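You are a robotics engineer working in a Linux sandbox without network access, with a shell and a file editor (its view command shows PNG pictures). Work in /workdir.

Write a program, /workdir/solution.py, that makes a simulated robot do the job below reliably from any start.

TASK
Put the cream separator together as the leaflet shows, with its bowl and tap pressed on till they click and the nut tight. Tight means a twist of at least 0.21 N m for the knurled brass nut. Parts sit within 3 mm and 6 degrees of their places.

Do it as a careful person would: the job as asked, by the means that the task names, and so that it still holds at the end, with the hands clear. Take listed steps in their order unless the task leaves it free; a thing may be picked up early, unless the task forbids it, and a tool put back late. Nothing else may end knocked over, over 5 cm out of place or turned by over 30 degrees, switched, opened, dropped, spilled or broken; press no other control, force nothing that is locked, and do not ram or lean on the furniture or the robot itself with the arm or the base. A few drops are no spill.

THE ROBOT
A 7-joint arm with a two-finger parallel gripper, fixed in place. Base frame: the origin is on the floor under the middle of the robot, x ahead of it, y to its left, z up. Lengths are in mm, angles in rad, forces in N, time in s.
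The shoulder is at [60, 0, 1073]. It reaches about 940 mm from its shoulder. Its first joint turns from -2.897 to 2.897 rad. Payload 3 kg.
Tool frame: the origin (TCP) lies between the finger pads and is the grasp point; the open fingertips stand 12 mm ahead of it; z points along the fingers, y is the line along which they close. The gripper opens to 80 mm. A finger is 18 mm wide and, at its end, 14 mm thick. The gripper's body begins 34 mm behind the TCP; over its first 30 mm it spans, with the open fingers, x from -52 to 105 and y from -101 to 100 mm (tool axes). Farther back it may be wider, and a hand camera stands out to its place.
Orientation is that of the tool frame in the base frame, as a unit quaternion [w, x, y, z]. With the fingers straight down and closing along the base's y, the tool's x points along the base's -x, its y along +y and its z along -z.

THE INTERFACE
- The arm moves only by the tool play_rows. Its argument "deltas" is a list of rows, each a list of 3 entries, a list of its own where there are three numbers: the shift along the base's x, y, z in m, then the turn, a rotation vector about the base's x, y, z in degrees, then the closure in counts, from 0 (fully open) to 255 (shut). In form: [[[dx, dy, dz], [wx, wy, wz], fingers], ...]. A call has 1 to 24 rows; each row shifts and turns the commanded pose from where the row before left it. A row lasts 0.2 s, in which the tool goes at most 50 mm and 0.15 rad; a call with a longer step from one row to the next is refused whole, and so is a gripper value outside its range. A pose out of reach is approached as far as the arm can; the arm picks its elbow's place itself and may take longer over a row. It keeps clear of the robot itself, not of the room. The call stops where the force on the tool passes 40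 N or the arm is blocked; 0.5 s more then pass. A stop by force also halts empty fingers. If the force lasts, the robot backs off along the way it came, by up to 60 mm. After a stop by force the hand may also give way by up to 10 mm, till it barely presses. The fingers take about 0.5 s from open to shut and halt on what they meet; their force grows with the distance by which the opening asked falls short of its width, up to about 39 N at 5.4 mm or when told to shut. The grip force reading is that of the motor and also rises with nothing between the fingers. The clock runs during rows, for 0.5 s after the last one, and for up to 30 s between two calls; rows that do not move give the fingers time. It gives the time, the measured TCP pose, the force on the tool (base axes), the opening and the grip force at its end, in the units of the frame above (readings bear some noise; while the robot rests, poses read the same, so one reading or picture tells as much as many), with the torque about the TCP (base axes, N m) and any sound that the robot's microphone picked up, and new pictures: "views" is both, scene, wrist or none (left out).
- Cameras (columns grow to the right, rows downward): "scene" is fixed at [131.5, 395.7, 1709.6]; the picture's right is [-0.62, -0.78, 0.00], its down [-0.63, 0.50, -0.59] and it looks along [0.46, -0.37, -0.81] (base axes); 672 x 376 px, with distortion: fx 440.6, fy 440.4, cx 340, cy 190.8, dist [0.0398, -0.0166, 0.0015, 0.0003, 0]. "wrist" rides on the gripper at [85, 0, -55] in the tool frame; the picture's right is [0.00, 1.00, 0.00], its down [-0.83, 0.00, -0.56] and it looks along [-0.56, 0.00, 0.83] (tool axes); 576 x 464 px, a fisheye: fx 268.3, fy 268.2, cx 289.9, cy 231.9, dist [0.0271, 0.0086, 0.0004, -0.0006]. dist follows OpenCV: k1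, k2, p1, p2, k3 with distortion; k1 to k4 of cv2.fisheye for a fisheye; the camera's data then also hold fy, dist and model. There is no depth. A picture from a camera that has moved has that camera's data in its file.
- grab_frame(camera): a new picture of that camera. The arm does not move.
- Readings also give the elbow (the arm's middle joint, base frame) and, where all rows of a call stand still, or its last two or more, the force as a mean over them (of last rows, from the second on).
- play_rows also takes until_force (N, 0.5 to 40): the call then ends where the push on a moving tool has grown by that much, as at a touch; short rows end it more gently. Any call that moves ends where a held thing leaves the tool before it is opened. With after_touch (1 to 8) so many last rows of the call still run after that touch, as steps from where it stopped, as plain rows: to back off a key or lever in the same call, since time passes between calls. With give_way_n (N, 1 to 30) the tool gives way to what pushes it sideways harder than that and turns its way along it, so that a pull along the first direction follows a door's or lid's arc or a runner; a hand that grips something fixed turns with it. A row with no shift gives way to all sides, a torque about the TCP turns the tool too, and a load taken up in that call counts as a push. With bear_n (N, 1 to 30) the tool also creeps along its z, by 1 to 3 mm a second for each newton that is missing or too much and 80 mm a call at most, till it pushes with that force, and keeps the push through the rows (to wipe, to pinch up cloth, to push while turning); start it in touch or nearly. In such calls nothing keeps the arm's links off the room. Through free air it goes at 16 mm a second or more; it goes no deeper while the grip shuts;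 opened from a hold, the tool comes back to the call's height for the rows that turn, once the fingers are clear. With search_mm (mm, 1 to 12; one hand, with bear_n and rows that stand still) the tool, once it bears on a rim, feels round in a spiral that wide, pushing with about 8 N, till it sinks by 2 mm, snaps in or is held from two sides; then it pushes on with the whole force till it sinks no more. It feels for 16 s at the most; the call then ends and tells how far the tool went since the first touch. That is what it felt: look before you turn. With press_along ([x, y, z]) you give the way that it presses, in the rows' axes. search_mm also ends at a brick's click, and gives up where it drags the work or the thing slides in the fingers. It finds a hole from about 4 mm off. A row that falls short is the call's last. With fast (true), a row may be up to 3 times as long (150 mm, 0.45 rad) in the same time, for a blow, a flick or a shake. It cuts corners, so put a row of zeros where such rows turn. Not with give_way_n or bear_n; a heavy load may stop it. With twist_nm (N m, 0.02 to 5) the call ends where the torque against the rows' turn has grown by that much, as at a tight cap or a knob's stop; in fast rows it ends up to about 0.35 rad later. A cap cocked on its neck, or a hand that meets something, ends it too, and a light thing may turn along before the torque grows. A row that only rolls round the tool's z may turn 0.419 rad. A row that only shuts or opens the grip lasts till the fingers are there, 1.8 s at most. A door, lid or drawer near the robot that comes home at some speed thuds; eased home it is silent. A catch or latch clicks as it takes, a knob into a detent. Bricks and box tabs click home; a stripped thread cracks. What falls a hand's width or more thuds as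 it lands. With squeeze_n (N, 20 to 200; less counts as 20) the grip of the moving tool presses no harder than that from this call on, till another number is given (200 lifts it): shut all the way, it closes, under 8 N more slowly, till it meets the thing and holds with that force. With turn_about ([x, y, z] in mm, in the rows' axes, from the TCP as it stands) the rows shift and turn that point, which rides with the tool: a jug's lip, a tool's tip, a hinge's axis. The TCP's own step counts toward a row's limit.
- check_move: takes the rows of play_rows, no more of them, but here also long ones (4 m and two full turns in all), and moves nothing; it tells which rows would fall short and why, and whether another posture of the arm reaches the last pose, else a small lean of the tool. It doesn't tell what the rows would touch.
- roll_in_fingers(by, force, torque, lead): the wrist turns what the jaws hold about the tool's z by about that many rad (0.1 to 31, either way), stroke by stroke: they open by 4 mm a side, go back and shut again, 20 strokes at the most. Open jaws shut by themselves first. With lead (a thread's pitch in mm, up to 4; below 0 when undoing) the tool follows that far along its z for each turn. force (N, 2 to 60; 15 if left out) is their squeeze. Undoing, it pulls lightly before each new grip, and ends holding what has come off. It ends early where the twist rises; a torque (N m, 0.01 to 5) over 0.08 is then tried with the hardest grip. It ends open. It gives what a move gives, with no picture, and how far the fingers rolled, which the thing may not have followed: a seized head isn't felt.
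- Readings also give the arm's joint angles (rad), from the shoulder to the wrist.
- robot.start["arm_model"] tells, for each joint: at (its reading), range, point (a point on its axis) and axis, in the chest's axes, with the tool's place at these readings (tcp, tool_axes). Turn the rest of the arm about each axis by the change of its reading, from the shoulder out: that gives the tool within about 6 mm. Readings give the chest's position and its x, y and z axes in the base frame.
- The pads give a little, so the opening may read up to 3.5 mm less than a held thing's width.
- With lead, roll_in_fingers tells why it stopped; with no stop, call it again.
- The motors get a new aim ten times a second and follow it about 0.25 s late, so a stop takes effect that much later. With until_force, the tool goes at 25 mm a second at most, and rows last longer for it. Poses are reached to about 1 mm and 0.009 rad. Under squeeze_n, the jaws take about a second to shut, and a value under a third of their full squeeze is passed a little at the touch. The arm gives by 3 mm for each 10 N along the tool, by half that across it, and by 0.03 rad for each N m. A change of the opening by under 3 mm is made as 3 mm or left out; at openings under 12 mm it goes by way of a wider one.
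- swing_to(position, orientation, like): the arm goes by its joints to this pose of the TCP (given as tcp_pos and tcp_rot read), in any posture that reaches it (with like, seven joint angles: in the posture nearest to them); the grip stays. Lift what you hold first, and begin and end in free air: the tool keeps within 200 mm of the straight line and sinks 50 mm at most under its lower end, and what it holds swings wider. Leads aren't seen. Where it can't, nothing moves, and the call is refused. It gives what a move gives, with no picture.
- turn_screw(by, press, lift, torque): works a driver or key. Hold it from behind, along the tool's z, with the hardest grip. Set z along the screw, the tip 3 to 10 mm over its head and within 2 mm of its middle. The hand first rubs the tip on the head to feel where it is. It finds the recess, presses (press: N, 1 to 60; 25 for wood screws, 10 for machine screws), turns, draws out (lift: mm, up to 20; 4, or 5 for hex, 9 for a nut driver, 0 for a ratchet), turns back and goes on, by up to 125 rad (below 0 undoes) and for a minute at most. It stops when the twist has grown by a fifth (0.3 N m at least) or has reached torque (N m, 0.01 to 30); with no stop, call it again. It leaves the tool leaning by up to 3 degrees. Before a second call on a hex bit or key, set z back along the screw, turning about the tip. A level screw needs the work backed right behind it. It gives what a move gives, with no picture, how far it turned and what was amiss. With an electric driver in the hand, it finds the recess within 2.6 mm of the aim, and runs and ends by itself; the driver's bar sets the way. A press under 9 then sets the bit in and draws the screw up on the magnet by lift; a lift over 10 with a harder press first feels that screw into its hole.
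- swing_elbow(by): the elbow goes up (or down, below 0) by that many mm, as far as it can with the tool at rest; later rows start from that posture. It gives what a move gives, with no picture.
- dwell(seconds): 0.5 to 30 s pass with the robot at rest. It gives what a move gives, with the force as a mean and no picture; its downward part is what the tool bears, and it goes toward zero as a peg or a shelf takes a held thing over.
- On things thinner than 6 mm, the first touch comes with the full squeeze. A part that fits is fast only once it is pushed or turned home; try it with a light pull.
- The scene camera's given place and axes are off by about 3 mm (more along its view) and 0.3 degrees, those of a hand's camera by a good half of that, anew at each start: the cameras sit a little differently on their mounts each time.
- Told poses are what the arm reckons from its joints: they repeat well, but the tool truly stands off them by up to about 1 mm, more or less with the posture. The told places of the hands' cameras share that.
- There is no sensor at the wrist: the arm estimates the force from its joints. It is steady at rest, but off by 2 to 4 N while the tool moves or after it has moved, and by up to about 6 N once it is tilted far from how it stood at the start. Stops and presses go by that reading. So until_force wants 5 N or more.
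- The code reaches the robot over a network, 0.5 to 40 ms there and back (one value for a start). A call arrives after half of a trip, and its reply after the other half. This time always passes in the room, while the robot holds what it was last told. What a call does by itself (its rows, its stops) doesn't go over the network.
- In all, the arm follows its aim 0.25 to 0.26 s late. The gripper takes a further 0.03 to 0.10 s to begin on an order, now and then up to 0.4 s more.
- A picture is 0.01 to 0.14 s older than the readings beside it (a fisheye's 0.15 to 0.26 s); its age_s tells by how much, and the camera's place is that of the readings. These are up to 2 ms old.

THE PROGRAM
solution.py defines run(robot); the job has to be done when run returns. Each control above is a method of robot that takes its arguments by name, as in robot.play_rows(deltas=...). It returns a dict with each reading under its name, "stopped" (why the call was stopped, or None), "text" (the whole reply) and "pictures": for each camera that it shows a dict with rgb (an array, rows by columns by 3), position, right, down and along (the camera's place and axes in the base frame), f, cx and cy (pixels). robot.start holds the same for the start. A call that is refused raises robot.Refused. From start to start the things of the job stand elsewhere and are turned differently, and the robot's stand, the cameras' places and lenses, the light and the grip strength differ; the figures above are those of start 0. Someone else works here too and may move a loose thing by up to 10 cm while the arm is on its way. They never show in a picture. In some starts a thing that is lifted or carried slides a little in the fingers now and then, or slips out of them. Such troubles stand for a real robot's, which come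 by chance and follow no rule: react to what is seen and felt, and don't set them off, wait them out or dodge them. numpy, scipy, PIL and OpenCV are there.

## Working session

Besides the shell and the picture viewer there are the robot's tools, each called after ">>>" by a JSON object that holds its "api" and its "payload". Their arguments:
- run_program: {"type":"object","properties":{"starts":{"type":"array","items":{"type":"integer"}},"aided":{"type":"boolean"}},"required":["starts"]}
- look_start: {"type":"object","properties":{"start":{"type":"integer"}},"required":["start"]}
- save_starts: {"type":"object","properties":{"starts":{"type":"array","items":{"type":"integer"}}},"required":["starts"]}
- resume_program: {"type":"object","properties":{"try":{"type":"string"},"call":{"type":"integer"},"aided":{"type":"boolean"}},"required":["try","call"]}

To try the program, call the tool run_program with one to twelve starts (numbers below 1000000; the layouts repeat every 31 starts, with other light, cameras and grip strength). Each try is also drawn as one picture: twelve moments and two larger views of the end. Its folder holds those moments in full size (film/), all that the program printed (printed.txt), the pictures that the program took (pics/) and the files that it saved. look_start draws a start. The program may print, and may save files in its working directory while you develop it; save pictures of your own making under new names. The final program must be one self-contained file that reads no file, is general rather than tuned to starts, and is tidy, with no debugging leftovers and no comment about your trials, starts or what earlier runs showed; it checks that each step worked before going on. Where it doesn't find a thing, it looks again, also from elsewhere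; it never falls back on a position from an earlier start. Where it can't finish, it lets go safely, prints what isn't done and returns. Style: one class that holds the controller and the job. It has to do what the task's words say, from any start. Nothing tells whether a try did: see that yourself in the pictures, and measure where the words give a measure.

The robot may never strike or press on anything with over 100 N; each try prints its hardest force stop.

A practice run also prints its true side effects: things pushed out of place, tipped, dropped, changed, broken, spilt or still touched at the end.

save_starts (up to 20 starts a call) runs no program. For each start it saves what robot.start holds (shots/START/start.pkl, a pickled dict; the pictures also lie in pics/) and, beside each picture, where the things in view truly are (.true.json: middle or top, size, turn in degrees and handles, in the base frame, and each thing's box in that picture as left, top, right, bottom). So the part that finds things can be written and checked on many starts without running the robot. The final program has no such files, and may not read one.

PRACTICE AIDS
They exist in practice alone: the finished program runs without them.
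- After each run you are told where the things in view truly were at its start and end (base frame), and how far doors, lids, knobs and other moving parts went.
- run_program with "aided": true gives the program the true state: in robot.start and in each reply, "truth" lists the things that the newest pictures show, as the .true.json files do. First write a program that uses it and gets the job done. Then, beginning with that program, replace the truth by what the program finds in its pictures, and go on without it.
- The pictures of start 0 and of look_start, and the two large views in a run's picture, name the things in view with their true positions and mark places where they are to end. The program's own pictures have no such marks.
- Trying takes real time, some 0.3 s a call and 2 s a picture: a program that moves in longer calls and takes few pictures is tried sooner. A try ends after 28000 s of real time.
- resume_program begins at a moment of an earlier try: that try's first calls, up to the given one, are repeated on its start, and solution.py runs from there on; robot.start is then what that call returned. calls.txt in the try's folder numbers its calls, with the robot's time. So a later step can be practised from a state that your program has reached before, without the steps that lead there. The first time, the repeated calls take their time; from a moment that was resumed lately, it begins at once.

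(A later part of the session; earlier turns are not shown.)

```bash
cd /workdir && awk '/^   27[5-9] /{c=1} /^   329 /{c=0} c' runs/026_start8/log.txt | sed 's/ q\[[^]]*\]//' | cut -c1-200; echo; awk '/^lower nut/{c=1} /install blue/{c=0} c' runs/026_start16/log.txt | sed 's/ q\[[^]]*\]//' | cut -c1-200; RAW=1 Z=1.8 SZ=300 C=4 python3 vf.py 026_start8:198,215,258,260,276,286,312,328
```

```text
   275 492.4 play_2 [241.1, 651.3, 799.6] F[-0.4, -0.8, 1.7] Tz0.03 w41.2 g0 
   276 493.1 play_1 [241.0, 650.8, 799.1] F[0.7, -0.9, 0.8] Tz0.07 w41.2 g0 
 fit ['nut'] held n276 0.91 at [236.7 653.9 740. ] d [-4.5  3.2  0. ] rot [0. 0. 0.] tilt 0.0
 fit ['nut'] held n276 0.77 at [236.6 653.9 752. ] d [-0. -0.  0.] rot [0. 0. 0.] tilt 180.0
take nut
   277 493.9 play_1 [237.0, 653.9, 799.5] F[1.2, 0.0, 1.0] Tz-0.06 w41.2 g0 
   278 496.5 play_10 [236.9, 654.3, 754.1] F[0.3, -0.1, 1.5] Tz0.06 w41.2 g0 
   279 497.4 play_1 [236.9, 654.3, 754.1] F[0.3, -0.1, 1.6] Tz0.06 w25.4 g38 
   280 499.9 play_3 [236.6, 653.6, 798.9] F[1.0, -0.3, 0.3] Tz0.00 w25.4 g38 
   281 500.6 play_1 [237.0, 653.8, 799.6] F[0.9, -0.2, 0.6] Tz-0.10 w25.4 g38 
 fit ['nut'] held n281 0.67 at [236.8 653.1 785.3] d [ 0.3  0.2 -0.2] rot [-0.   0.2 -0. ] tilt 0.2
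 fit ['nut'] held n281 0.68 at [236.8 653.  785.1] d [ 0.4  0.2 -0.4] rot [-0.2  0.6 -0. ] tilt 0.6
seat nut
   282 502.6 play_5 [237.6, 653.2, 982.3] F[0.0, -1.1, 0.5] Tz0.10 w25.4 g38 
   283 504.8 swing [482.0, 410.0, 983.0] F[-0.4, 0.0, 0.5] Tz-0.01 w25.4 g38 
   284 505.5 play_1 [482.3, 410.2, 953.6] F[0.1, 0.4, 1.1] Tz0.04 w25.4 g38 
lower nut
   285 506.5 play_2 [482.2, 410.0, 940.0] F[-0.1, -1.2, 1.1] Tz0.13 w25.4 g38 
   286 507.2 play_1 [482.2, 410.0, 940.3] F[-0.1, -1.1, 1.0] Tz0.14 w25.4 g38 
 fit ['nut'] held n286 0.63 at [481.5 410.3 926.1] d [ 0.  -0.1  0.1] rot [-0.   0.3 -0. ] tilt 0.4
 fit ['nut'] held n286 0.63 at [481.8 410.2 926.2] d [-0.2 -0.1  0.3] rot [-0.   0.8  0. ] tilt 0.8
 fit ['nut'] held n286 0.63 at [481.8 410.2 926.2] d [-0. -0.  0.] rot [-0.  0. -0.] tilt 0.9
 fit ['nut'] held n286 0.64 at [481.6 410.3 926.1] d [ 0.3 -0.   7.8] rot [-0.  -0.2 -0. ] tilt 0.7
 fit ['nut'] held n286 0.63 at [481.8 410.2 926.2] d [-0.2  0.   0.2] rot [ 0.   0.1 -0. ] tilt 0.9
   287 508.1 play_1 [482.3, 410.1, 940.2] F[0.8, -0.7, 0.7] Tz0.13 w25.4 g38 
   288 509.6 play_4 [481.9, 409.6, 930.1] F[0.4, -0.4, 1.6] Tz0.02 w25.4 g38 stopped in row 4: touch
tighten 
   289 540.4 roll_ [481.1, 409.9, 927.7] F[0.3, 0.8, 1.2] Tz0.00 w39.6 g0 fingers rolled: 10.001; strokes: 4
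   290 541.6 play_1 [481.1, 409.9, 927.6] F[0.2, 0.8, 1.1] Tz0.00 w42.6 g0 
   291 542.3 play_1 [481.5, 409.3, 922.6] F[0.4, 0.0, 0.3] Tz-0.02 w42.6 g0 
   292 589.1 roll_ [481.4, 409.7, 920.6] F[0.8, 1.1, 0.6] Tz0.02 w39.6 g0 fingers rolled: 10.001; strokes: 5
   293 590.3 play_1 [480.9, 409.7, 920.4] F[0.4, 0.3, 1.4] Tz0.02 w42.6 g0 
   294 591.0 play_1 [481.9, 409.9, 922.1] F[0.2, 0.5, 1.4] Tz-0.01 w42.6 g0 
   295 630.2 roll_ [481.1, 409.6, 919.7] F[1.3, 1.1, 1.4] Tz0.16 w40.6 g0 fingers rolled: 10.001; strokes: 5
   296 631.0 play_1 [481.1, 409.6, 919.8] F[1.3, 1.0, 1.4] Tz0.17 w40.6 g0 
   297 631.7 play_1 [482.2, 410.0, 922.2] F[0.4, 1.2, 1.9] Tz0.10 w40.6 g0 
   298 672.2 roll_ [481.0, 409.4, 920.4] F[0.5, 0.0, 1.2] Tz0.09 w40.3 g0 fingers rolled: 10.001; strokes: 5
   299 672.9 play_1 [481.0, 409.4, 920.4] F[0.4, 0.1, 1.2] Tz0.09 w43.2 g0 
   300 673.6 play_1 [481.8, 409.8, 921.5] F[0.1, -0.1, 1.9] Tz0.04 w43.2 g0 
   301 720.6 roll_ [480.8, 409.8, 921.8] F[1.4, 0.2, 1.3] Tz0.04 w42.2 g0 fingers rolled: 10.001; strokes: 5
   302 721.4 play_1 [480.9, 409.8, 921.8] F[1.2, 0.2, 1.3] Tz0.04 w42.2 g0 
   303 722.1 play_1 [482.1, 408.9, 921.7] F[0.6, -0.8, 1.6] Tz-0.01 w42.2 g0 
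   304 745.2 roll_ [481.6, 409.7, 922.9] F[1.1, 1.0, 1.7] Tz0.07 w42.2 g0 fingers rolled: -3.002; strokes: 4
   305 745.9 play_1 [481.6, 409.7, 922.9] F[1.2, 1.1, 1.8] Tz0.07 w42.2 g0 
   306 746.6 play_1 [481.6, 409.7, 922.9] F[1.3, 1.0, 1.7] Tz0.07 w42.2 g0 
   307 782.1 roll_ [480.9, 410.0, 921.6] F[0.4, -0.7, 1.7] Tz-0.08 w39.9 g0 fingers rolled: 10.001; strokes: 4
   308 782.9 play_1 [480.9, 410.0, 921.6] F[0.4, -0.7, 1.8] Tz-0.09 w42.9 g0 
   309 783.6 play_1 [480.9, 410.0, 921.6] F[0.4, -0.6, 1.8] Tz-0.08 w42.9 g0 
release nut
   310 784.3 play_1 [480.9, 410.0, 921.6] F[0.4, -0.8, 1.8] Tz-0.10 w42.9 g0 
   311 785.4 play_3 [481.5, 409.9, 967.5] F[0.1, -0.3, 1.0] Tz0.14 w42.9 g0 
   312 786.1 play_1 [481.5, 409.5, 967.6] F[-0.1, -0.1, 1.2] Tz0.16 w42.9 g0 
 fit ['nut']  n312 0.77 at [481.1 410.  906.5] d [-0.3 -0.1  0.1] rot [-0.1 -0.4  0. ] tilt 0.4
!! seat: LookupError("the nut doesn't sit as it should")
   313 786.9 play_1 [481.3, 409.4, 997.8] F[0.5, -0.9, 0.9] Tz-0.06 w42.9 g0 
   314 787.6 play_1 [481.4, 409.5, 997.7] F[0.7, -1.1, 1.7] Tz-0.03 w42.9 g0 
mend nut
   315 788.6 play_2 [480.0, 409.9, 975.3] F[-0.5, 0.0, 1.9] Tz0.11 w42.9 g0 
   316 789.3 play_1 [480.0, 410.2, 975.4] F[-0.5, -0.3, 2.3] Tz0.11 w42.9 g0 
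 fit ['nut']  n316 0.84 at [481.  410.1 907. ] d [-0.4 -0.  -3.9] rot [-0.3 -0.4  0. ] tilt 0.6
take nut
   317 792.1 play_11 [480.4, 410.2, 921.4] F[0.9, 0.3, 1.5] Tz0.16 w42.9 g0 
   318 793.0 play_1 [480.4, 410.3, 921.5] F[0.9, 0.5, 1.6] Tz0.30 w25.7 g38 
tighten 
   319 847.9 roll_ [481.1, 409.5, 919.4] F[0.7, 0.5, 1.7] Tz0.13 w40.6 g0 fingers rolled: 10.001; strokes: 5
   320 848.6 play_1 [481.1, 409.5, 919.5] F[0.8, 0.4, 1.7] Tz0.13 w40.6 g0 
   321 849.4 play_1 [481.0, 410.1, 922.7] F[1.0, -0.7, 2.3] Tz0.01 w40.6 g0 
   322 895.6 roll_ [480.8, 409.3, 921.7] F[0.2, -0.2, 0.6] Tz-0.06 w41.2 g0 fingers rolled: 10.001; strokes: 5
   323 896.3 play_1 [480.8, 409.3, 921.7] F[0.3, -0.2, 0.7] Tz-0.06 w41.2 g0 
   324 897.0 play_1 [480.7, 410.5, 922.7] F[-0.5, -0.1, 0.3] Tz0.02 w41.2 g0 
   325 925.5 roll_ [480.7, 409.5, 922.2] F[-0.5, 0.2, 1.4] Tz-0.06 w42.2 g0 fingers rolled: 2.705; strokes: 4; stopped: the twist at the wrist rose to the torque asked for
release nut
   326 926.3 play_1 [480.7, 409.5, 922.2] F[-0.5, 0.4, 1.3] Tz-0.06 w42.2 g0 
   327 927.4 play_3 [480.8, 409.1, 967.8] F[0.3, 0.6, 1.4] Tz0.01 w42.2 g0 
   328 928.1 play_1 [480.9, 409.2, 967.6] F[0.4, 0.8, 1.2] Tz0.01 w42.2 g0 
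 fit ['nut']  n328 0.71 at [480.9 410.1 906.6] d [-0.4 -0.   0.2] rot [ 0.1 -0.   0. ] tilt 0.1
install blue spout
 grasp blue spout cost 4 tilt 0 q [0.45, 0.45, 0.0, 2.39, -0.0, 0.3, 1.23]
 grasp chamber cost 12 tilt 0 q [0.89, 0.38, 0.0, 2.52, -0.0, 0.24, -0.16]
 grasp float cost 22 tilt 12 q [0.53, 1.11, 0.0, 1.11, 0.24, 0.99, -1.97]
 grasp blue spout cost 4 tilt 0 q [0.45, 0.45, 0.0, 2.39, -0.0, 0.3, 1.23]
pick blue spout

lower nut
   184 297.9 play_2 [411.6, 480.8, 941.4] F[0.9, 0.8, 0.1] Tz-0.03 w25.3 g36 
   185 298.6 play_1 [411.5, 480.7, 941.0] F[0.8, 0.7, 0.0] Tz-0.03 w25.3 g36 
 fit ['nut'] held n185 0.77 at [410.6 480.7 926.3] d [0.1 0.2 0.2] rot [ 0.  -0.1 -0. ] tilt 0.2
 fit ['nut'] held n185 0.77 at [410.4 480.7 926.2] d [0.2 0.2 0.1] rot [ 0.1 -0.3  0. ] tilt 0.4
   186 299.4 play_1 [411.4, 480.7, 940.8] F[0.5, 1.4, -0.1] Tz-0.05 w25.3 g36 
   187 300.9 play_4 [411.8, 480.2, 930.4] F[-0.5, 0.1, 1.2] Tz-0.06 w25.3 g36 stopped in row 4: touch
tighten 
   188 331.7 roll_ [410.3, 480.8, 928.4] F[0.6, 0.0, 0.4] Tz0.00 w39.6 g0 fingers rolled: 10.001; strokes: 4
   189 332.4 play_1 [410.3, 480.8, 928.3] F[0.7, -0.1, 0.3] Tz0.00 w42.6 g0 
   190 333.1 play_1 [411.5, 480.1, 922.1] F[-0.5, 0.1, 0.4] Tz-0.03 w42.6 g0 
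   191 380.5 roll_ [410.5, 480.6, 919.2] F[-0.1, -0.4, 0.8] Tz-0.05 w40.7 g0 fingers rolled: 10.001; strokes: 5
   192 381.2 play_1 [410.5, 480.6, 919.2] F[-0.3, -0.7, 0.8] Tz-0.05 w40.7 g0 
   193 381.9 play_1 [411.4, 479.4, 922.2] F[-0.3, -0.3, 0.8] Tz-0.07 w40.7 g0 
   194 420.9 roll_ [410.3, 480.3, 920.2] F[1.3, -0.4, -0.1] Tz-0.11 w40.7 g0 fingers rolled: 10.001; strokes: 5
   195 421.6 play_1 [410.3, 480.3, 920.2] F[1.2, -0.2, 0.0] Tz-0.11 w40.7 g0 
   196 422.3 play_1 [411.4, 480.4, 922.1] F[0.1, -0.6, -0.6] Tz-0.17 w40.7 g0 
   197 462.9 roll_ [410.5, 480.4, 919.8] F[0.1, 0.9, 0.1] Tz0.01 w40.0 g0 fingers rolled: 10.001; strokes: 5
   198 464.2 play_1 [410.5, 480.4, 919.8] F[0.0, 0.9, 0.1] Tz0.01 w43.0 g0 
   199 464.9 play_1 [412.2, 479.8, 922.9] F[-0.5, 1.3, 0.5] Tz-0.05 w43.0 g0 
   200 512.5 roll_ [410.2, 480.3, 922.5] F[-0.6, -0.9, 0.7] Tz-0.03 w41.9 g0 fingers rolled: 6.912; strokes: 5; stopped: the twist at the wrist rose to the torque asked for
release nut
   201 513.2 play_1 [410.2, 480.3, 922.5] F[-0.6, -0.8, 0.7] Tz-0.03 w41.9 g0 
   202 514.3 play_3 [410.5, 479.9, 967.8] F[-0.5, 1.0, -0.6] Tz-0.07 w41.9 g0 
   203 515.1 play_1 [410.4, 479.9, 967.6] F[-0.3, 0.9, -0.3] Tz-0.06 w41.9 g0 
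 fit ['nut']  n203 0.81 at [410.5 480.3 906.4] d [ 0.  -0.2  0. ] rot [ 0.3 -0.1  0. ] tilt 0.3
```

View /workdir/tmp/a.png

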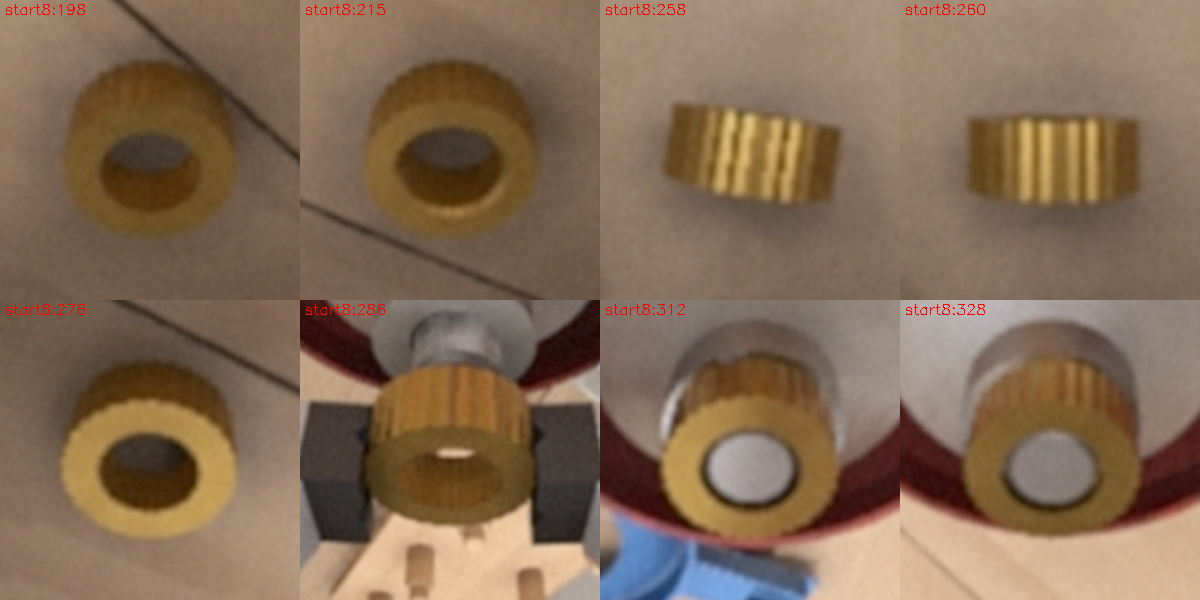

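```bash
cd /workdir && ls && ls tmp | head -50 && wc -l src/*.py && cat build.py && cat cl.sh
```

```text
build.py
cal19.py
cal8.py
cal8b.py
cal8c.py
cal8d.py
cl.sh
col.py
dev.py
ed.py
explore_base.py
geo.py
ikt.py
kin.sh
kin0.py
lay.py
lg.py
lib0.py
only_survey.py
pics
runs
sep0.py
shots
solution.py
src
start0
t_20.py
t_ax.py
t_ball.py
t_c23.py
t_cal.py
t_ch.py
t_close.py
t_dbg.py
t_det.py
t_edge.py
t_fall.py
t_fd.py
t_g.py
t_hand.py
t_held.py
t_ik.py
t_ik2.py
t_kd.py
t_kin.py
t_laid.py
t_laid2.py
t_laid3.py
t_laid4.py
t_laid5.py
t_laid6.py
t_lay.py
t_leaf.py
t_map.py
t_map2.py
t_mh.py
t_mh2.py
t_n.py
t_opt.py
t_plan.py
t_plan2.py
t_plan3.py
t_plan4.py
t_plan5.py
t_red.py
t_ring.py
t_show.py
t_sl.py
t_sp.py
t_st.py
t_stat.py
t_sv.py
t_sw.py
t_tap.py
t_top.py
t_top2.py
t_w.py
t_why.py
tmp
tools_leaf.py
tools_m.py
tools_t.py
tools_v.py
vf.py
x_f.py
x_lay.py
x_res.py
A0.pkl
A1.pkl
A10.pkl
A11.pkl
A12.pkl
A2.pkl
A3.pkl
A4.pkl
A5.pkl
A6.pkl
A7.pkl
A9.pkl
a.png
b.png
cal.pkl
cal19.npy
cal8.npy
e1.py
e2.py
e3.py
e4.py
e5.py
ikrows.pkl
k0.txt
k1.txt
laid.pkl
m8.npy
m_scene_0.png
m_scene_16.png
m_scene_24.png
m_scene_8.png
m_wrist_0.png
m_wrist_16.png
m_wrist_24.png
m_wrist_8.png
o1
o2
src_017
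src_019
src_020
src_021
src_026
sv_0.pkl
sv_1.pkl
sv_10.pkl
sv_11.pkl
sv_12.pkl
sv_13.pkl
sv_14.pkl
sv_15.pkl
   78 src/a_head.py
  167 src/b_shapes.py
  312 src/c_vision.py
  266 src/d_arm.py
  574 src/e_job.py
   61 src/z_log.py
 1458 total
import glob,sys
fs=sorted(glob.glob('/workdir/src/[a-y]_*.py'))
src='\n\n'.join(open(f).read().rstrip('\n')+'\n' for f in fs)
if 'final' not in sys.argv: src+=open('/workdir/src/z_log.py').read()
for a in sys.argv[1:]:
    if a.endswith('.py'): src+='\n'+open(a).read()
compile(src,'solution','exec');open('/workdir/solution.py','w').write(src);print(len(src.split('\n')),'lines')
# compact log: cl.sh run from to
awk -v a="$2" -v b="$3" '$0~a{c=1} $0~b{c=0} c' runs/$1/log.txt | grep -v "^ grasp" | awk '!/^   [0-9]/ || /heard|stopped|reach|roll|REFUSED/' | sed 's/ q\[[^]]*\]//; s/ Tz[-0-9.]*//' | cut -c1-${W:-170}
```

```bash
cd /workdir && cat src/e_job.py
```

```text
# ---------------------------------------------------------------- the job

class Assembler:
    """Moves the arm, keeps track of the things on the table and follows the leaflet.

    A step that fails raises LookupError if a new look at the table may help, else RuntimeError.
    """

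    def __init__(self, robot):
        self.robot, self.reading = robot, robot.start
        self.arm = make_arm(robot.start)
        self.aim, self.opening, self.clicked = self.tool(), 80, False
        self.camera = placed(np.linalg.inv(self.aim), np.array(robot.start["pictures"]["wrist"]["position"]))
        self.mount, self.wood, self.stand = np.zeros(6), None, None
        self.parts, self.views, self.doubted = leaflet_steps(), [], []
        self.fixtures, self.crank, self.wall = [], [], []
        self.body = [post(frame(self.arm.points[0] * (1, 1, 0)), 100, self.arm.points[0, 2] - 50)]
        self.held, self.hold, self.for_good, self.brought = None, None, False, False

    # ------------------------------------------------------------ moving

    def tool(self):
        pose = frame(self.reading["tcp_pos"])
        pose[:3, :3] = Rotation.from_quat(np.roll(self.reading["tcp_rot"], -1)).as_matrix()
        return pose

    def joints(self):
        return np.array(self.reading["joint angles"])

    def note(self, reply):
        """Takes in a reply and tells whether the call went all the way."""
        self.reading = reply
        self.clicked |= any(line.startswith("heard") and ("snap" in line or "click" in line)
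                            for line in reply["text"].splitlines())
        if reply["stopped"] or "out of reach" in reply["text"]:
            self.aim = self.tool()
            if self.held and "left the tool" in reply["text"]:
                self.feel_held(False)
            return False
        return True

    def move(self, pose, step=45.0, **options):
        """Goes straight to a tool pose and tells whether it got there."""
        shift = (pose - self.aim)[:3, 3]
        turn = Rotation.from_matrix(pose[:3, :3] @ self.aim[:3, :3].T).as_rotvec(degrees=True)
        count = int(np.ceil(max(np.linalg.norm(shift) / step, np.linalg.norm(turn) / 8, 1)))
        row = [(shift / count / 1000).tolist(), (turn / count).tolist(), round(255 * (1 - self.opening / 80))]
        self.aim = pose
        return all(self.note(self.robot.play_rows(deltas=[row] * min(24, count - done), **options))
                   for done in range(0, count, 24))

    def grip(self, opening, **options):
        self.opening = opening
        self.move(self.aim, **options)

    def touch(self, pose, step=4.0):
        """Goes to a tool pose unless it meets something, and tells how far above the pose it ends."""
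        for _ in range(3):
            before = self.tool()[2, 3]
            self.move(pose, step, until_force=7)
            height = self.tool()[2, 3]
            if height - pose[2, 3] < 5 or before - height < 4 or "was blocked" in self.reading["text"]:
                break
        return height - pose[2, 3]

    def swing(self, joints, pose=None):
        """Goes by the joints to a posture, in stages that keep near the straight line."""
        path = forward(self.arm, np.linspace(self.joints(), joints, 13))[0]
        places = path[:, :3, 3]
        if (np.linalg.norm(places - np.linspace(places[0], places[-1], 13), axis=1).max() > 150
                or places[:, 2].min() < places[[0, -1], 2].min() - 35):
            return self.swing((self.joints() + joints) / 2) and self.swing(joints, pose)
        pose = path[-1] if pose is None else pose
        quaternion = np.roll(Rotation.from_matrix(pose[:3, :3]).as_quat(), 1)
        try:
            reply = self.robot.swing_to(position=pose[:3, 3].tolist(), orientation=quaternion.tolist(), like=joints.tolist())
        except self.robot.Refused:
            return all(self.move(stage) for stage in (*path[2:-1:2], pose))
        self.aim = pose
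        return self.note(reply)

    def travel(self, pose, like=None):
        """Goes to a tool pose over whatever is in the way, on the straight way to the posture like."""
        blocks, tips = self.obstacles(self.held), finger_balls(self.opening)
        if self.held:
            tips = np.vstack([tips, part_balls(self.held.form, self.hold)])
        if like is None:
            like = best_postures(self.arm, pose[None], blocks)[0][0]
        end = glide(self.arm, like[None], pose[None])[0][-1, 0]
        first, last = route(self.arm, self.joints(), end, blocks, tips)
        rises, sinks = np.abs(first - self.joints()).max() > 0.02, np.abs(last - end).max() > 0.02
        if not ((not rises or self.move(forward(self.arm, first[None])[0][0]))
                and (self.swing(last) and self.move(pose) if sinks else self.swing(end, pose))):
            raise LookupError("the arm was stopped on its way")

    def obstacles(self, *ignored, done=()):
        """All blocks but those of the ignored parts; the parts in done count as put on."""
        blocks = self.fixtures + self.crank + self.wall + self.body
        for part in self.parts:
            blocks += part.holder
            pose = self.goal_of(part) if any(part is other for other in done) else part.pose
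            if pose is not None and not any(part is other for other in ignored):
                blocks += part_blocks(part.form, pose)
        return blocks

    def top(self):
        """The height that the separator has reached."""
        return max([TABLE + 127] + [part.pose[2, 3] + part.form.height for part in self.parts if part.seated])

    def goal_of(self, part):
        """Where a part belongs: centred on the one that it goes onto, else on the stand."""
        parent = next((other.pose for other in self.parts if other.seated and other.kind == part.on), self.stand)
        return frame((*parent[:2, 3], TABLE + part.seat), yaw_of(self.stand) + (part.turn or 0))

    # ------------------------------------------------------------ looking

    def look(self, wide=False):
        self.move(self.aim, views="wrist")
        view = make_view(self.reading["pictures"]["wrist"])
        view.position, view.wood, view.wide = placed(self.tool(), self.camera), self.wood, wide
        remount(view, self.mount)
        mask_hand(view, self.tool(), self.reading["gripper_width"])
        return view

    def look_from(self, turn, inward, yaw, height=None):
        """A view from a place given by its bearing and distance relative to the stand's."""
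        shoulder = self.arm.points[0] * (1, 1, 0)
        x, y, _ = self.stand[:3, 3] - shoulder
        bearing = np.degrees(np.arctan2(y, x)) + turn
        place = shoulder + max(np.hypot(x, y) - inward, 380) * heading(bearing) + (height or max(1080, self.top() + 100)) * UP
        self.travel(tool_pose(place, bearing + yaw))
        return self.look(wide=True)

    def spot_stand(self):
        """Finds the stand in the scene camera's picture, with the arm swung aside if need be."""
        picture = self.robot.start["pictures"]["scene"]
        for turn in (-0.9, 1.8, 0):
            scene = make_view(picture)
            match, place = red_column(scene)
            if match > 0.4:
                self.stand, scene.wood = frame(place), wood_colour(scene, place)
                return scene
            self.swing(self.joints() + (turn, 0, 0, 0, 0, 0, 0))
            picture = self.robot.grab_frame(camera="scene")["pictures"]["scene"]
        raise RuntimeError("the separator's stand isn't to be seen")

    def survey(self):
        """Measures the stand and the camera's seat, then finds the obstacles and the parts."""
        scene = self.spot_stand()
        if not any(self.calibrate() for _ in range(3)):
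            raise RuntimeError("the separator's stand doesn't look as it should")
        cans = search([scene], SHAPES["can"], [self.stand @ frame((ahead, side * left, 0))
                                               for ahead in (270, 360) for left in (370, 460, 550) for side in (-1, 1)], 1)
        self.fixtures, self.crank = stand_blocks(self.stand)
        self.fixtures += [post(pose, 75, 220) for match, pose in cans if match > 0.3]
        self.fixtures.append(block(find_leaflet(self.views[:3], self.stand) @ frame(0 * UP, 0, 27), (0, -212, 0), (150, 212, 308)))
        self.find_parts(self.views)
        self.find_wall()

    def calibrate(self):
        """Fits the stand and the camera's seat to views from all round, and tells whether they match."""
        form, self.mount = SHAPES["stand"], np.zeros(6)
        cup = SimpleNamespace(**{**vars(form), "lines": []})
        wide = [self.look_from(*place) for place in LOOKOUTS[:3]]
        self.wood = np.median([wood_colour(view, self.stand[:3, 3]) for view in wide], 0)
        for view in wide:
            view.wood = self.wood
        tiles = [self.stand @ frame((x, y, 0)) for x in (-90, 0, 90) for y in (-90, 0, 90)]
        for _, self.stand in search(wide, cup, tiles, 1):
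            close = [self.look_from(0, 0, yaw, 950) for yaw in (-90, 0, 90, 180)]
            views, self.views = wide + close, wide + close[-1:]
            _, pose, _ = fit(close, cup, self.stand, (5, 5, 0, 0, 0, 0))
            _, pose, self.mount = fit(views, cup, pose, (3, 3, 0, 0, 0, 0), mount_spread=(2.5,) * 3 + (0.2,) * 3)
            x, y, _ = pose[:3, 3] - self.arm.points[0]
            pose = max((frame(pose[:3, 3], np.degrees(np.arctan2(y, x)) + turn) for turn in range(-88, 89, 2)),
                       key=lambda pose: rating(views, form, pose, spacing=6)[0])
            match, self.stand, change = fit(views, form, pose, (1, 1, 0, 0, 0, 1.5), mount_spread=(1,) * 3 + (0.15,) * 3)
            self.mount = self.mount + change
            return match > 0.4

    def find_wall(self):
        """Blocks the room beyond the table's left end, where a wall may be."""
        lefts = [placed(np.linalg.inv(self.stand), part.pose[:3, 3])[1] for part in self.parts if part.pose is not None]
        strips = placed(self.stand, np.stack(np.meshgrid(range(-200, 201, 20), range(0, 900, 10), [0]), -1)[:, :, 0])
        end = 10 * np.flatnonzero(wood_at(self.views, strips).mean(1) > 0.5).max(initial=0)
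        end = np.clip(end, max(lefts, default=0) + 55, max(lefts, default=0) + 160)
        self.wall = [block(self.stand, (-300, end, 0), (500, end + 100, 900))]

    def find_parts(self, views=()):
        """Finds all loose parts, and looks from further places while one is missing."""
        self.views = list(views) or [self.look_from(*place) for place in LOOKOUTS[:3]]
        for place in LOOKOUTS[3:]:
            if self.match_parts():
                return
            self.views.append(self.look_from(*place))
        self.match_parts()

    def match_parts(self):
        """Gives each loose part the best matching place that is left, and tells whether all got one."""
        loose, found = [part for part in self.parts if not part.seated], []
        former = [(part, *refit(self.views, part.form, part.pose)) for part in loose if part.pose is not None]
        still = [(part, match, pose) for part, match, pose in former
                 if match > 0.45 and not part.dropped and not self.doubts(part.kind, pose)]
        blocks = self.fixtures + [one for part, match, pose in still if match > 0.55 for one in part_blocks(part.form, pose)]
        for kind in dict.fromkeys(part.kind for part in loose):
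            form, group = SHAPES[kind], [part for part in loose if part.kind == kind]
            options = [(match, pose) for part, match, pose in former if part.kind == kind]
            if sum(part.kind == kind for part, _, _ in still) < len(group):
                for tilt in (0, *form.rests) if group[0].dropped else (0,):
                    options += look_for(self.views, form, self.stand, len(group) + 3, tilt, blocks)
            found += [(match - 0.15 * self.doubts(kind, pose), kind, pose) for match, pose in options]
        taken = [(self.stand[:3, 3], 50)]
        for part in loose:
            part.pose = None
        for match, kind, pose in sorted(found, key=lambda entry: -entry[0]):
            part = next((part for part in loose if part.kind == kind and part.pose is None), None)
            middle = middle_of(SHAPES[kind], pose)
            if part and match > 0.3 and all(np.linalg.norm((middle - other)[:2]) > radius + 0.75 * part.form.radius
                                            for other, radius in taken):
                locate(part, pose)
                taken.append((middle, part.form.radius))
                foot = raised(pose, -part.form.stands_at)
                if part.form.stands_at:
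                    part.holder = [post(foot, 50, 14), post(foot, 9, 57)]
                if hidden_up_to(part.form, pose) > 0:
                    part.holder = [post(foot, 26, part.form.sunk)]
        return all(part.pose is not None for part in loose)

    def doubts(self, kind, pose):
        """How often a close look has failed to show this kind of part at this place."""
        return sum(kind == other and np.linalg.norm(pose[:3, 3] - place) < 10 for other, place in self.doubted)

    def feel_held(self, seen=True):
        """Makes sure that the held part is still between the fingers."""
        part = self.held
        if abs(self.reading["gripper_width"] - part.grip.width) > 6 or not seen:
            self.held, part.dropped = None, True
            raise LookupError(f"the {part.kind} slipped out of the fingers")

    def measure_held(self):
        """Fits the held part to a new picture, unless it is gone; after a poor match it is sought farther off."""
        part, view, tool = self.held, self.look(), self.tool()
        basis, guess = frame(tool[:3, 3], across_of(tool)), tool @ self.hold
        near, far = ((2, 1.5, 2.5, 2, 2, 3), (4, 2, 5, 4, 6, 6)) if part.grip.wall else ((0.7, 0.7, 3, 0.5, 0.7, 0), (3, 1, 5, 1, 5, 0))
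        match, pose, _ = fit([view], part.form, guess, near, basis)
        for drop, least in ((0, 0), (0, 0.6), (8, 0.6), (0, 0.6)):
            other, guess, _ = fit([view], part.form, raised(guess, -drop), far, basis)
            if other > max(match + 0.06, least):
                match, pose = other, guess
            if match > 0.65:
                break
        self.feel_held(match > 0.3 or not part.grip.wall)
        if match > 0.3:
            self.hold = np.linalg.inv(tool) @ pose

    def sits(self, part, goal, slack=0.0):
        """Measures a part on the separator, and tells whether it is in its place or up to slack above it."""
        for rise, play in ((0, 0.8), (25, 2), (0, 5)):
            if rise:
                self.move(raised(self.aim, rise))
            view, spread = self.look(), np.array([1, 1, 1, 1, 1, part.turn is not None]) * play + (0, 0, slack / 2, 0, 0, 0)
            match, pose, _ = fit([view], part.form, raised(goal, slack / 2), spread)
            part.pose, off = pose if match > 0.45 else None, np.linalg.inv(goal) @ pose
            if match > 0.45 and np.linalg.norm(off[:3, 3] - np.clip(off[2, 3], 0, slack) * UP) < 2.4 and tilt_of(off) < 4:
< truncated lines 265-284 >
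...0, 12, 1, 16)
        for spread in (5, 2.5, 1.2, 0):
            poses, costs = (fallen_grasps if grip.spot else grasps)(part, ways)
            joints, pose_costs = best_postures(self.arm, poses, blocks, grip.rise)
            costs += pose_costs + gap_costs(4 * ball_gaps(poses, tips, blocks) - 6) + 2 * np.abs(joints[:, 6] - self.joints()[6])
            costs += 60 * sum((np.abs(poses - failed) < (0.35, 0.35, 0.15, 20)).all((1, 2)) for failed in part.failed)
            sights = np.linspace(raised(poses, grip.rise) @ (*self.camera, 1), poses[:, :, 3], 20)[:14, :, :3]
            costs += 15 * np.clip(14 - distances(sights, blocks).min(0), 0, 14)
            if for_good:
                costs += self.goal_costs(part, np.linalg.inv(part.pose) @ poses)
            elif grip.spot:
                free = costs < BLOCKED
                costs[free] += [5 * landing(part.form, hold)[1] for hold in np.linalg.inv(poses[free]) @ part.pose]
            best = costs.argsort()[:10]
            if costs[best[0]] < 50:
                break
            ways = np.vstack([ways[best] + spread * np.array((a, b, 0, c)) for a, b, c in product((-1, 0, 1), (-1, 0, 1), leans)])
        return poses[best[0]], joints[best[0]], costs[best[0]]

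    def goal_costs(self, part, hands):
        """What it costs to put a part on with the tool at these poses in the part's frame."""
        ends = self.goal_of(part) @ hands
        if part.grip.spot and part.form.sunk < 0:
            return BLOCKED
        if part.turn is not None:
            hidden = hands[:, 0, 0] < -0.35
            return best_postures(self.arm, ends, self.fixtures, 80)[1] + 200 * hidden
        if part.kind == "nut":
            return BLOCKED * (hands[:, 2, 2] > -0.9999)
        below = [one for other in self.parts if other.kind == part.on for one in part_blocks(other.form, self.goal_of(other))]
        return (gap_costs(ball_gaps(ends, hand_balls(), below + [post(self.stand, 60, 127)]))
                + 10 * np.maximum(np.degrees(np.arccos(-ends[:, 2, 2].clip(-1, 1))) - 62, 0))

    def pick(self, part, for_good=True):
        """Goes over a part, finds it from close by and takes it, unless it turns out to lie the other way up."""
        self.grip(part.grip.opening)
        for _ in range(3):
            grasp, joints, cost = self.choose_grasp(part, for_good)
            if cost > BLOCKED:
                raise LookupError(f"there is no room to take the {part.kind}")
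            try:
                self.travel(raised(grasp, part.grip.rise), joints)
            except LookupError:
                part.failed.append(grasp)
                raise
            before, view = part.pose, self.look()
            match, pose = refit([view], part.form, before, 5)
            if part.dropped and 180 in part.form.rests:
                other_match, other = refit([view], part.form, settled(part.form, pose, overturned=True), 5)
                top_shows = placed(np.linalg.inv(pose), view.position)[2] > part.form.height  # it rates better than the foot
                if other_match > max(match + (-0.045 if top_shows else 0.065), 0.5):
                    return locate(part, other)
            if match < 0.4:
                self.doubted.append((part.kind, before[:3, 3]))
                part.failed.append(grasp)
                raise LookupError(f"the {part.kind} isn't where it was")
            part.pose, grasp = pose, pose @ np.linalg.inv(before) @ grasp
            if np.linalg.norm((grasp - self.aim)[:2, 3]) < (8 if cost < 50 else 2):
                break
        self.for_good = for_good
        self.take(part, grasp)
        self.lift(part)

    def take(self, part, grasp):
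        """Grips a part from just above."""
        if np.linalg.norm((grasp - self.aim)[:2, 3]) > 1:
            self.move(raised(grasp, part.grip.rise))
        arrived = self.touch(grasp, 5) < 3
        if arrived:
            self.grip(0, squeeze_n=part.squeeze)
        if not arrived or abs(self.reading["gripper_width"] - part.grip.width) > 5:
            part.failed.append(grasp)
            self.release(part)
            raise LookupError(f"the fingers didn't get hold of the {part.kind}")
        self.held, self.hold = part, np.linalg.inv(self.tool()) @ part.pose
        if not part.roll:
            self.hold = squared(self.hold)

    def lift(self, part):
        """Lifts the held part, from under whatever overhangs it first, and measures it in the fingers."""
        if part.grip.spot or (part.pose[2, 3] < TABLE + 5 and not part.holder):
            column = np.vstack([skin(part.form, raised(part.pose, height)) for height in range(8, 160, 15)])
            slides = np.vstack([circle(far, 0, 12) for far in range(0, 120, 5)])
            slide = slides[np.argmax(distances(column + slides[:, None], self.obstacles(part)).min(1) > 3)]
            if slide.any():
                self.move(frame(slide + 2 * UP) @ self.aim, 8)
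        self.move(raised(self.aim, part.grip.rise), 20)
        self.measure_held()

    def carry(self, goals, height):
        """Brings the held part to that height over the goal that suits the arm best, and returns that goal."""
        part = self.held
        narrow = [other for other in self.parts if other.seated and other.form.radius < 40]
        joints, costs = best_postures(self.arm, goals @ np.linalg.inv(self.hold), self.obstacles(part, *narrow), height)
        best = np.argmin(costs + 6 * np.abs(joints[:, 6] - (-2 if part.kind == "nut" else -0.4)))
        if costs[best] > 2 * BLOCKED:
            self.for_good = False
            raise LookupError(f"the arm can't put the {part.kind} down as it is held")
        self.travel(raised(goals[best], height) @ np.linalg.inv(self.hold), joints[best])
        return goals[best]

    def line_up(self, pose):
        """Brings the held part to a pose, as measured in pictures."""
        for _ in range(3):
            self.measure_held()
            wanted = pose @ np.linalg.inv(self.hold)
            off = np.linalg.norm((self.tool() @ self.hold - pose)[:3, 3])
            self.move(wanted @ np.linalg.inv(self.tool()) @ self.aim)
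            if off < 2.5:
                break

    def lower(self, part, goal):
        """Lowers the held part onto its place; if it stands on a rim, it feels round for the way in.

        The wide parts nest with some play, so they are brought back to the middle after that.
        """
        entry, bottom = raised(goal, part.entry - part.seat), raised(goal, part.rests - part.seat - 3)
        for attempt in range(3):
            self.touch(entry @ np.linalg.inv(self.hold), 8)
            self.line_up(entry)
            self.clicked = False
            left = self.touch(raised(self.aim, (bottom - entry)[2, 3]))
            if left > 6 and attempt:
                self.move(self.aim, bear_n=8, search_mm=5, press_along=[0, 0, -1])
                self.aim = self.tool()
                self.measure_held()
                shift = (bottom - self.aim @ self.hold)[:3, 3]
                left = self.touch(frame(shift if part.form.radius > 50 else shift * UP) @ self.aim)
            if left < 6:
                return
        self.move(raised(self.aim, part.grip.rise), 20)
        self.for_good = part.form.sunk > 0
        raise LookupError(f"the {part.kind} doesn't go on")

    def release(self, part):
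        self.held = None
        self.grip(part.grip.opening)
        self.move(raised(self.aim, part.grip.rise), 20)

    def press_home(self):
        """Presses the held part down until it clicks, and tells whether it did."""
        for _ in range(16):
            if self.clicked or self.reading["contact_force"][2] > 36 or not self.move(raised(self.aim, -2.5), 1.25):
                break
        self.move(raised(self.aim, (self.tool() - self.aim)[2, 3]))
        return self.clicked

    def tighten(self):
        """Runs the held nut down, and tells whether the twist got high enough.

        The twist only shows as it rises, so a nut that gives no such rise is eased and turned home again.
        """
        part = self.held
        place = self.tool()[:3, 3] * (1, 1, 0) + (TABLE + part.seat + part.tip + 14.5) * UP
        self.opening = part.grip.opening
        for turn in (10, 10, 10, 10, 10, -3, 10):
            self.note(self.robot.roll_in_fingers(by=turn, force=20, torque=0.35, lead=1.5 * np.sign(turn).item()))
            self.aim, text = self.tool(), self.reading["text"]
            slip = re.search(r"at about ([\d.]+) N m", text)
            if turn > 0 and ("rose to the torque" in text or (slip and float(slip[1]) > 0.26)):
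                return True
            self.grip(part.grip.opening)
            self.move(frame(place - self.aim[:3, 3]) @ self.aim)
        return False

    def finish(self, part, goal):
        """Fastens the held part where it rests, if its step asks for that, lets it go and checks it."""
        self.feel_held()
        fast = part.fasten is None or getattr(self, part.fasten)()
        self.release(part)
        part.seated = self.sits(part, goal) and fast
        if not part.seated:
            raise LookupError(f"the {part.kind} doesn't sit as it should")

    def seat(self, part):
        """Puts the held part on the separator."""
        goal, self.brought = self.goal_of(part), True
        goals = turned(goal, 10 if part.turn is None else 360)
        goal = self.carry(goals, max(self.top() + 20, TABLE + part.entry) - goal[2, 3])
        self.lower(part, goal)
        self.finish(part, goal)

    def set_aside(self, part):
        """Puts the held part down on a free and handy spot of the table."""
        spots = placed(self.stand, np.array([(ahead, left, 0) for ahead in range(-200, 120, 20) for left in range(-460, 461, 20)]))
        reach, from_stand, from_hand = (np.linalg.norm((spots - place)[:, :2], axis=1)
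                                        for place in (self.arm.points[0], self.stand[:3, 3], self.aim[:3, 3]))
        bare = wood_at(self.views, spots[:, None] + circle(part.form.reach + 15, 0, 12)).mean(1)
        merit = (np.minimum(distances(spots + 10 * UP, self.obstacles(part)) - part.form.reach, 45) + 100 * bare
                 - np.maximum(np.abs(reach - 540) - 140, 0) - np.maximum(230 - from_stand, 0) - 0.02 * from_hand)
        best = distinct([(merit[i], frame(spots[i])) for i in np.flatnonzero(merit > merit.max() - 12)], 70)[:8]
        goal = self.carry(np.vstack([turned(spot, 20) for _, spot in best]) @ landing(part.form, self.hold)[0], 40)
        self.measure_held()
        self.touch(raised(goal, -6) @ np.linalg.inv(self.hold))
        self.release(part)
        if tilt_of(goal) > 45:
            self.move(raised(self.aim, 50), 10)  # as it topples, it may lean on the hand
        locate(part, settled(part.form, goal) if tilt_of(goal) > 1 else goal)

    def make_handy(self, part, done=()):
        """Moves a part to a better spot if it can't be taken for good where it is, once the parts in done are on."""
        later = self.choose_grasp(part, True, done)[2]
        if later > 60 and self.choose_grasp(part, False)[2] < min(later - 40, BLOCKED):
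            self.pick(part, for_good=False)
            if self.held:
                self.set_aside(part)

    def fetch(self, part):
        """Gets a part into the fingers, held as its step needs."""
        if self.held and not self.for_good:
            self.set_aside(self.held)
        waiting = [other for other in self.parts if not other.seated]
        for _ in range(5):
            if self.held:
                return
            if part.pose is None:
                raise LookupError(f"the {part.kind} isn't to be seen")
            for i, other in enumerate(waiting):
                overhung = other.kind in ("chamber", "float") and part.kind in ("base", "blue spout")
                if other.pose is not None and hidden_up_to(other.form, other.pose) < 0 and (other is part or overhung):
                    self.make_handy(other, waiting[:i])
            if self.choose_grasp(part)[2] < BLOCKED:
                self.pick(part)
        if not self.held:
            raise LookupError(f"there is no room to take the {part.kind}")

    def mend(self, part):
        """Tells whether a part that left the fingers lies on the separator, and goes on with it from there."""
        goal, place = self.goal_of(part), self.tool() @ self.hold
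        if np.linalg.norm((place - goal)[:2, 3]) > 60:
            return False
        goal = frame(goal[:3, 3], yaw_of(place if part.turn is None else goal))
        self.move(raised(goal, part.rests - part.seat + part.grip.rise) @ np.linalg.inv(self.hold), 20)
        in_place = self.sits(part, goal, part.rests - part.seat if part.fasten else 0)
        if in_place and not part.fasten:
            part.seated = True
        elif in_place:
            self.take(part, frame((*goal[:2, 3], part.pose[2, 3]), yaw_of(goal)) @ np.linalg.inv(self.hold))
            self.finish(part, goal)
        elif part.pose is not None and part.pose[2, 3] > TABLE + part.rests - 4:
            self.take(part, part.pose @ np.linalg.inv(self.hold))
            self.lift(part)
        return part.seated or self.held is not None

    def take_stock(self, part):
        """Finds out after a mishap where things are."""
        self.move(raised(self.aim, 30))
        if self.held:
            return self.measure_held()
        self.grip(part.grip.opening)
        if not (self.brought and self.mend(part)):
            self.brought = False
            self.find_parts()

    def install(self, part):
        """Does one step of the leaflet, and takes it up again after each mishap."""
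        self.brought = False
        for attempt in range(10):
            try:
                if attempt:
                    self.take_stock(part)
                if not part.seated:
                    self.fetch(part)
                    self.seat(part)
                return
            except LookupError as trouble:
                print(f"Trying again, as {trouble}.")
        raise RuntimeError(f"the {part.kind} couldn't be put on")

    def stand_clear(self):
        """Puts down what is still held and lifts the hand away."""
        try:
            if self.held:
                self.set_aside(self.held)
            self.move(raised(self.aim, 50))
        except (LookupError, self.robot.Refused) as trouble:
            print(f"The hand isn't clear, as {trouble}.")

    def run(self):
        try:
            self.survey()
            for part in self.parts:
                self.install(part)
            print("The separator is together.")
        except (RuntimeError, LookupError, self.robot.Refused) as trouble:
            print(f"Stopped, as {trouble}. Not put on:", ", ".join(part.kind for part in self.parts if not part.seated))
        self.stand_clear()


def run(robot):
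    Assembler(robot).run()
```

```bash
cd /workdir && sed -n 262,287p src/e_job.py; cat src/z_log.py; ls runs | tail -40
```

```text
            match, pose, _ = fit([view], part.form, raised(goal, slack / 2), spread)
            part.pose, off = pose if match > 0.45 else None, np.linalg.inv(goal) @ pose
            if match > 0.45 and np.linalg.norm(off[:3, 3] - np.clip(off[2, 3], 0, slack) * UP) < 2.4 and tilt_of(off) < 4:
                if part.turn is None:
                    return True
                twist, like = channel_turn([view], part.form, pose)
                if abs(yaw_of(off)) < 4 and abs(twist) < 10 and like > 0.1:
                    return True
        return False

    # ------------------------------------------------------------ handling

    def choose_grasp(self, part, for_good=True, done=()):
        """The best tool pose for taking a part, its joint angles and its cost.

        A grasp for good also has to suit the part's place on the separator;
        any other is to stand the part up as far as it can.
        """
        grip = part.grip
        blocks, tips = self.obstacles(part, done=done), finger_balls(grip.opening)
        sides = (-1, 1) if grip.wall else (-1, 0, 1) if grip.knob else (0,)
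        leans = (-1, 0, 1) if grip.knob or (grip.wall and not for_good) else (0,)
        ways = np.array([*product(range(0, 360, 15), range(-(grip.slant // 12), grip.slant // 12 + 1), sides, leans)]) * (1.0, 12, 1, 16)
        for spread in (5, 2.5, 1.2, 0):
            poses, costs = (fallen_grasps if grip.spot else grasps)(part, ways)
            joints, pose_costs = best_postures(self.arm, poses, blocks, grip.rise)


# ---- development only
import pickle as _pk, time as _tm, re as _re, traceback as _tb
_S = SimpleNamespace(n=0, A=None, fits=[], depth=0)
def _w(t): open('log.txt', 'a').write(t + '\n')
class _R:
    def __init__(s, r): s._r = r; s.start = r.start; s.Refused = r.Refused
    def __getattr__(s, k):
        def f(**a):
            try: r = getattr(s._r, k)(**a)
            except s.Refused as e: _w('   REFUSED %s %s' % (k, e)); raise
            _S.n += 1; t = r['text']
            if 'tcp_pos' in r:
                extra = '; '.join(l for l in t.split('\n') if not l.startswith(('time_s', 'tcp_', 'contact_f', 'ft_t', 'gripper_w', 'grip_f', 'joint ang', 'elbow', 'chest', 'mean force', 'joints allow')))
                _w('   %d %.1f %s%s %s F%s Tz%.2f w%.1f g%.0f q%s %s' % (_S.n, r['time_s'], k[:5], len(a.get('deltas', '')) or '', r['tcp_pos'], r['contact_force'], r['ft_torque'][2], r['gripper_width'], r['grip_force'], np.round(r['joint angles'], 2).tolist(), extra.replace('the force on the tool changed by as much as was asked; the commanded pose now lies on the row\'s line, as far along as the tool got', 'touch')[:400]))
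            return r
        return f
def _wrap(name):
    f = getattr(Assembler, name)
    def g(self, *a, **k):
        _S.A = self; _w('%s %s' % (name, getattr(a[0], 'kind', '') if a else ''))
        if name == 'install': _pk.dump({k: v for k, v in vars(self).items() if k not in ('robot', 'views', 'reading')}, open('state_%d.pkl' % _S.n, 'wb'))
        try: return f(self, *a, **k)
        except Exception as e: _w('!! %s: %r' % (name, e)); raise
    setattr(Assembler, name, g)
for _n in ('install', 'pick', 'seat', 'set_aside', 'find_parts', 'press_home', 'tighten', 'release', 'lower', 'take', 'stand_clear', 'mend'):
    if hasattr(Assembler, _n): _wrap(_n)
_look = Assembler.look
def _look2(self, *a, **k):
    v = _look(self, *a, **k); v.n = _S.n; v.tool = self.tool(); v.width = self.reading['gripper_width']; _S.A = self
    _S.fits.append(dict(n=_S.n, view={k: x for k, x in vars(v).items() if k not in ('gx', 'gy', 'grain', 'colour', 'clear')}))
    return v
Assembler.look = _look2
_fit = fit
def fit(views, form, pose, spread, basis=None, above=-1.0, mount_spread=(0,) * 6):
    r = _fit(views, form, pose, spread, basis, above, mount_spread)
    if len(views) == 1 and hasattr(views[0], 'n'):
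        kind = [k for k, f in SHAPES.items() if f is form]; B = (basis if basis is not None else np.eye(4))[:3, :3]
        rv = Rotation.from_matrix(r[1][:3, :3] @ pose[:3, :3].T).as_rotvec(degrees=True) @ B
        _w(' fit %s %s n%d %.2f at %s d %s rot %s tilt %.1f' % (kind, 'held' if basis is not None else '', views[0].n, r[0], r[1][:3, 3].round(1), ((r[1] - pose)[:3, 3] @ B).round(1), rv.round(1), tilt_of(r[1])))
        _S.fits.append(dict(n=views[0].n, kind=kind, start=pose, pose=r[1], match=r[0], spread=spread, basis=basis, above=above))
    return r
_cg = Assembler.choose_grasp
def _cg2(self, part, *a, **k):
    r = _cg(self, part, *a, **k); _w(' grasp %s cost %.0f tilt %.0f q %s' % (part.kind, r[2], 180 - tilt_of(r[0]), r[1].round(2).tolist())); return r
Assembler.choose_grasp = _cg2
_route = route
def route(arm, start, end, blocks, tips):
    r = _route(arm, start, end, blocks, tips)
    g = [min(clearances(arm, np.linspace(a, b, 30), blocks).min(), ball_gaps(forward(arm, np.linspace(a, b, 30))[0], tips, blocks).min()) for a, b in ((start, r[0]), r, (r[1], end))]
    if g[1] < 28 or min(g) < 0: _w(' route gaps %s' % np.round(g))
    return r
_RESUME = None
def run(robot):
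    np.set_printoptions(suppress=True)
    try:
        if _RESUME is None: Assembler(_R(robot)).run()
        else: _resume(_R(robot))
    except Exception: print(_tb.format_exc()[-900:])
    finally: _pk.dump(_S.fits, open('fits.pkl', 'wb'))
018_start27
018_start28
018_start29
018_start30
019_start13
019_start14
019_start15
019_start17
019_start18
019_start7
020_start14
020_start15
020_start19
020_start20
020_start21
020_start23
020_start24
020_start25
021_start15
021_start20
021_start23
021_start26
021_start27
021_start28
021_start29
021_start30
022_start26
023_start26
024_start26
025_start26
026_start0
026_start1
026_start11
026_start16
026_start20
026_start27
026_start30
026_start6
026_start8
026_start9
```

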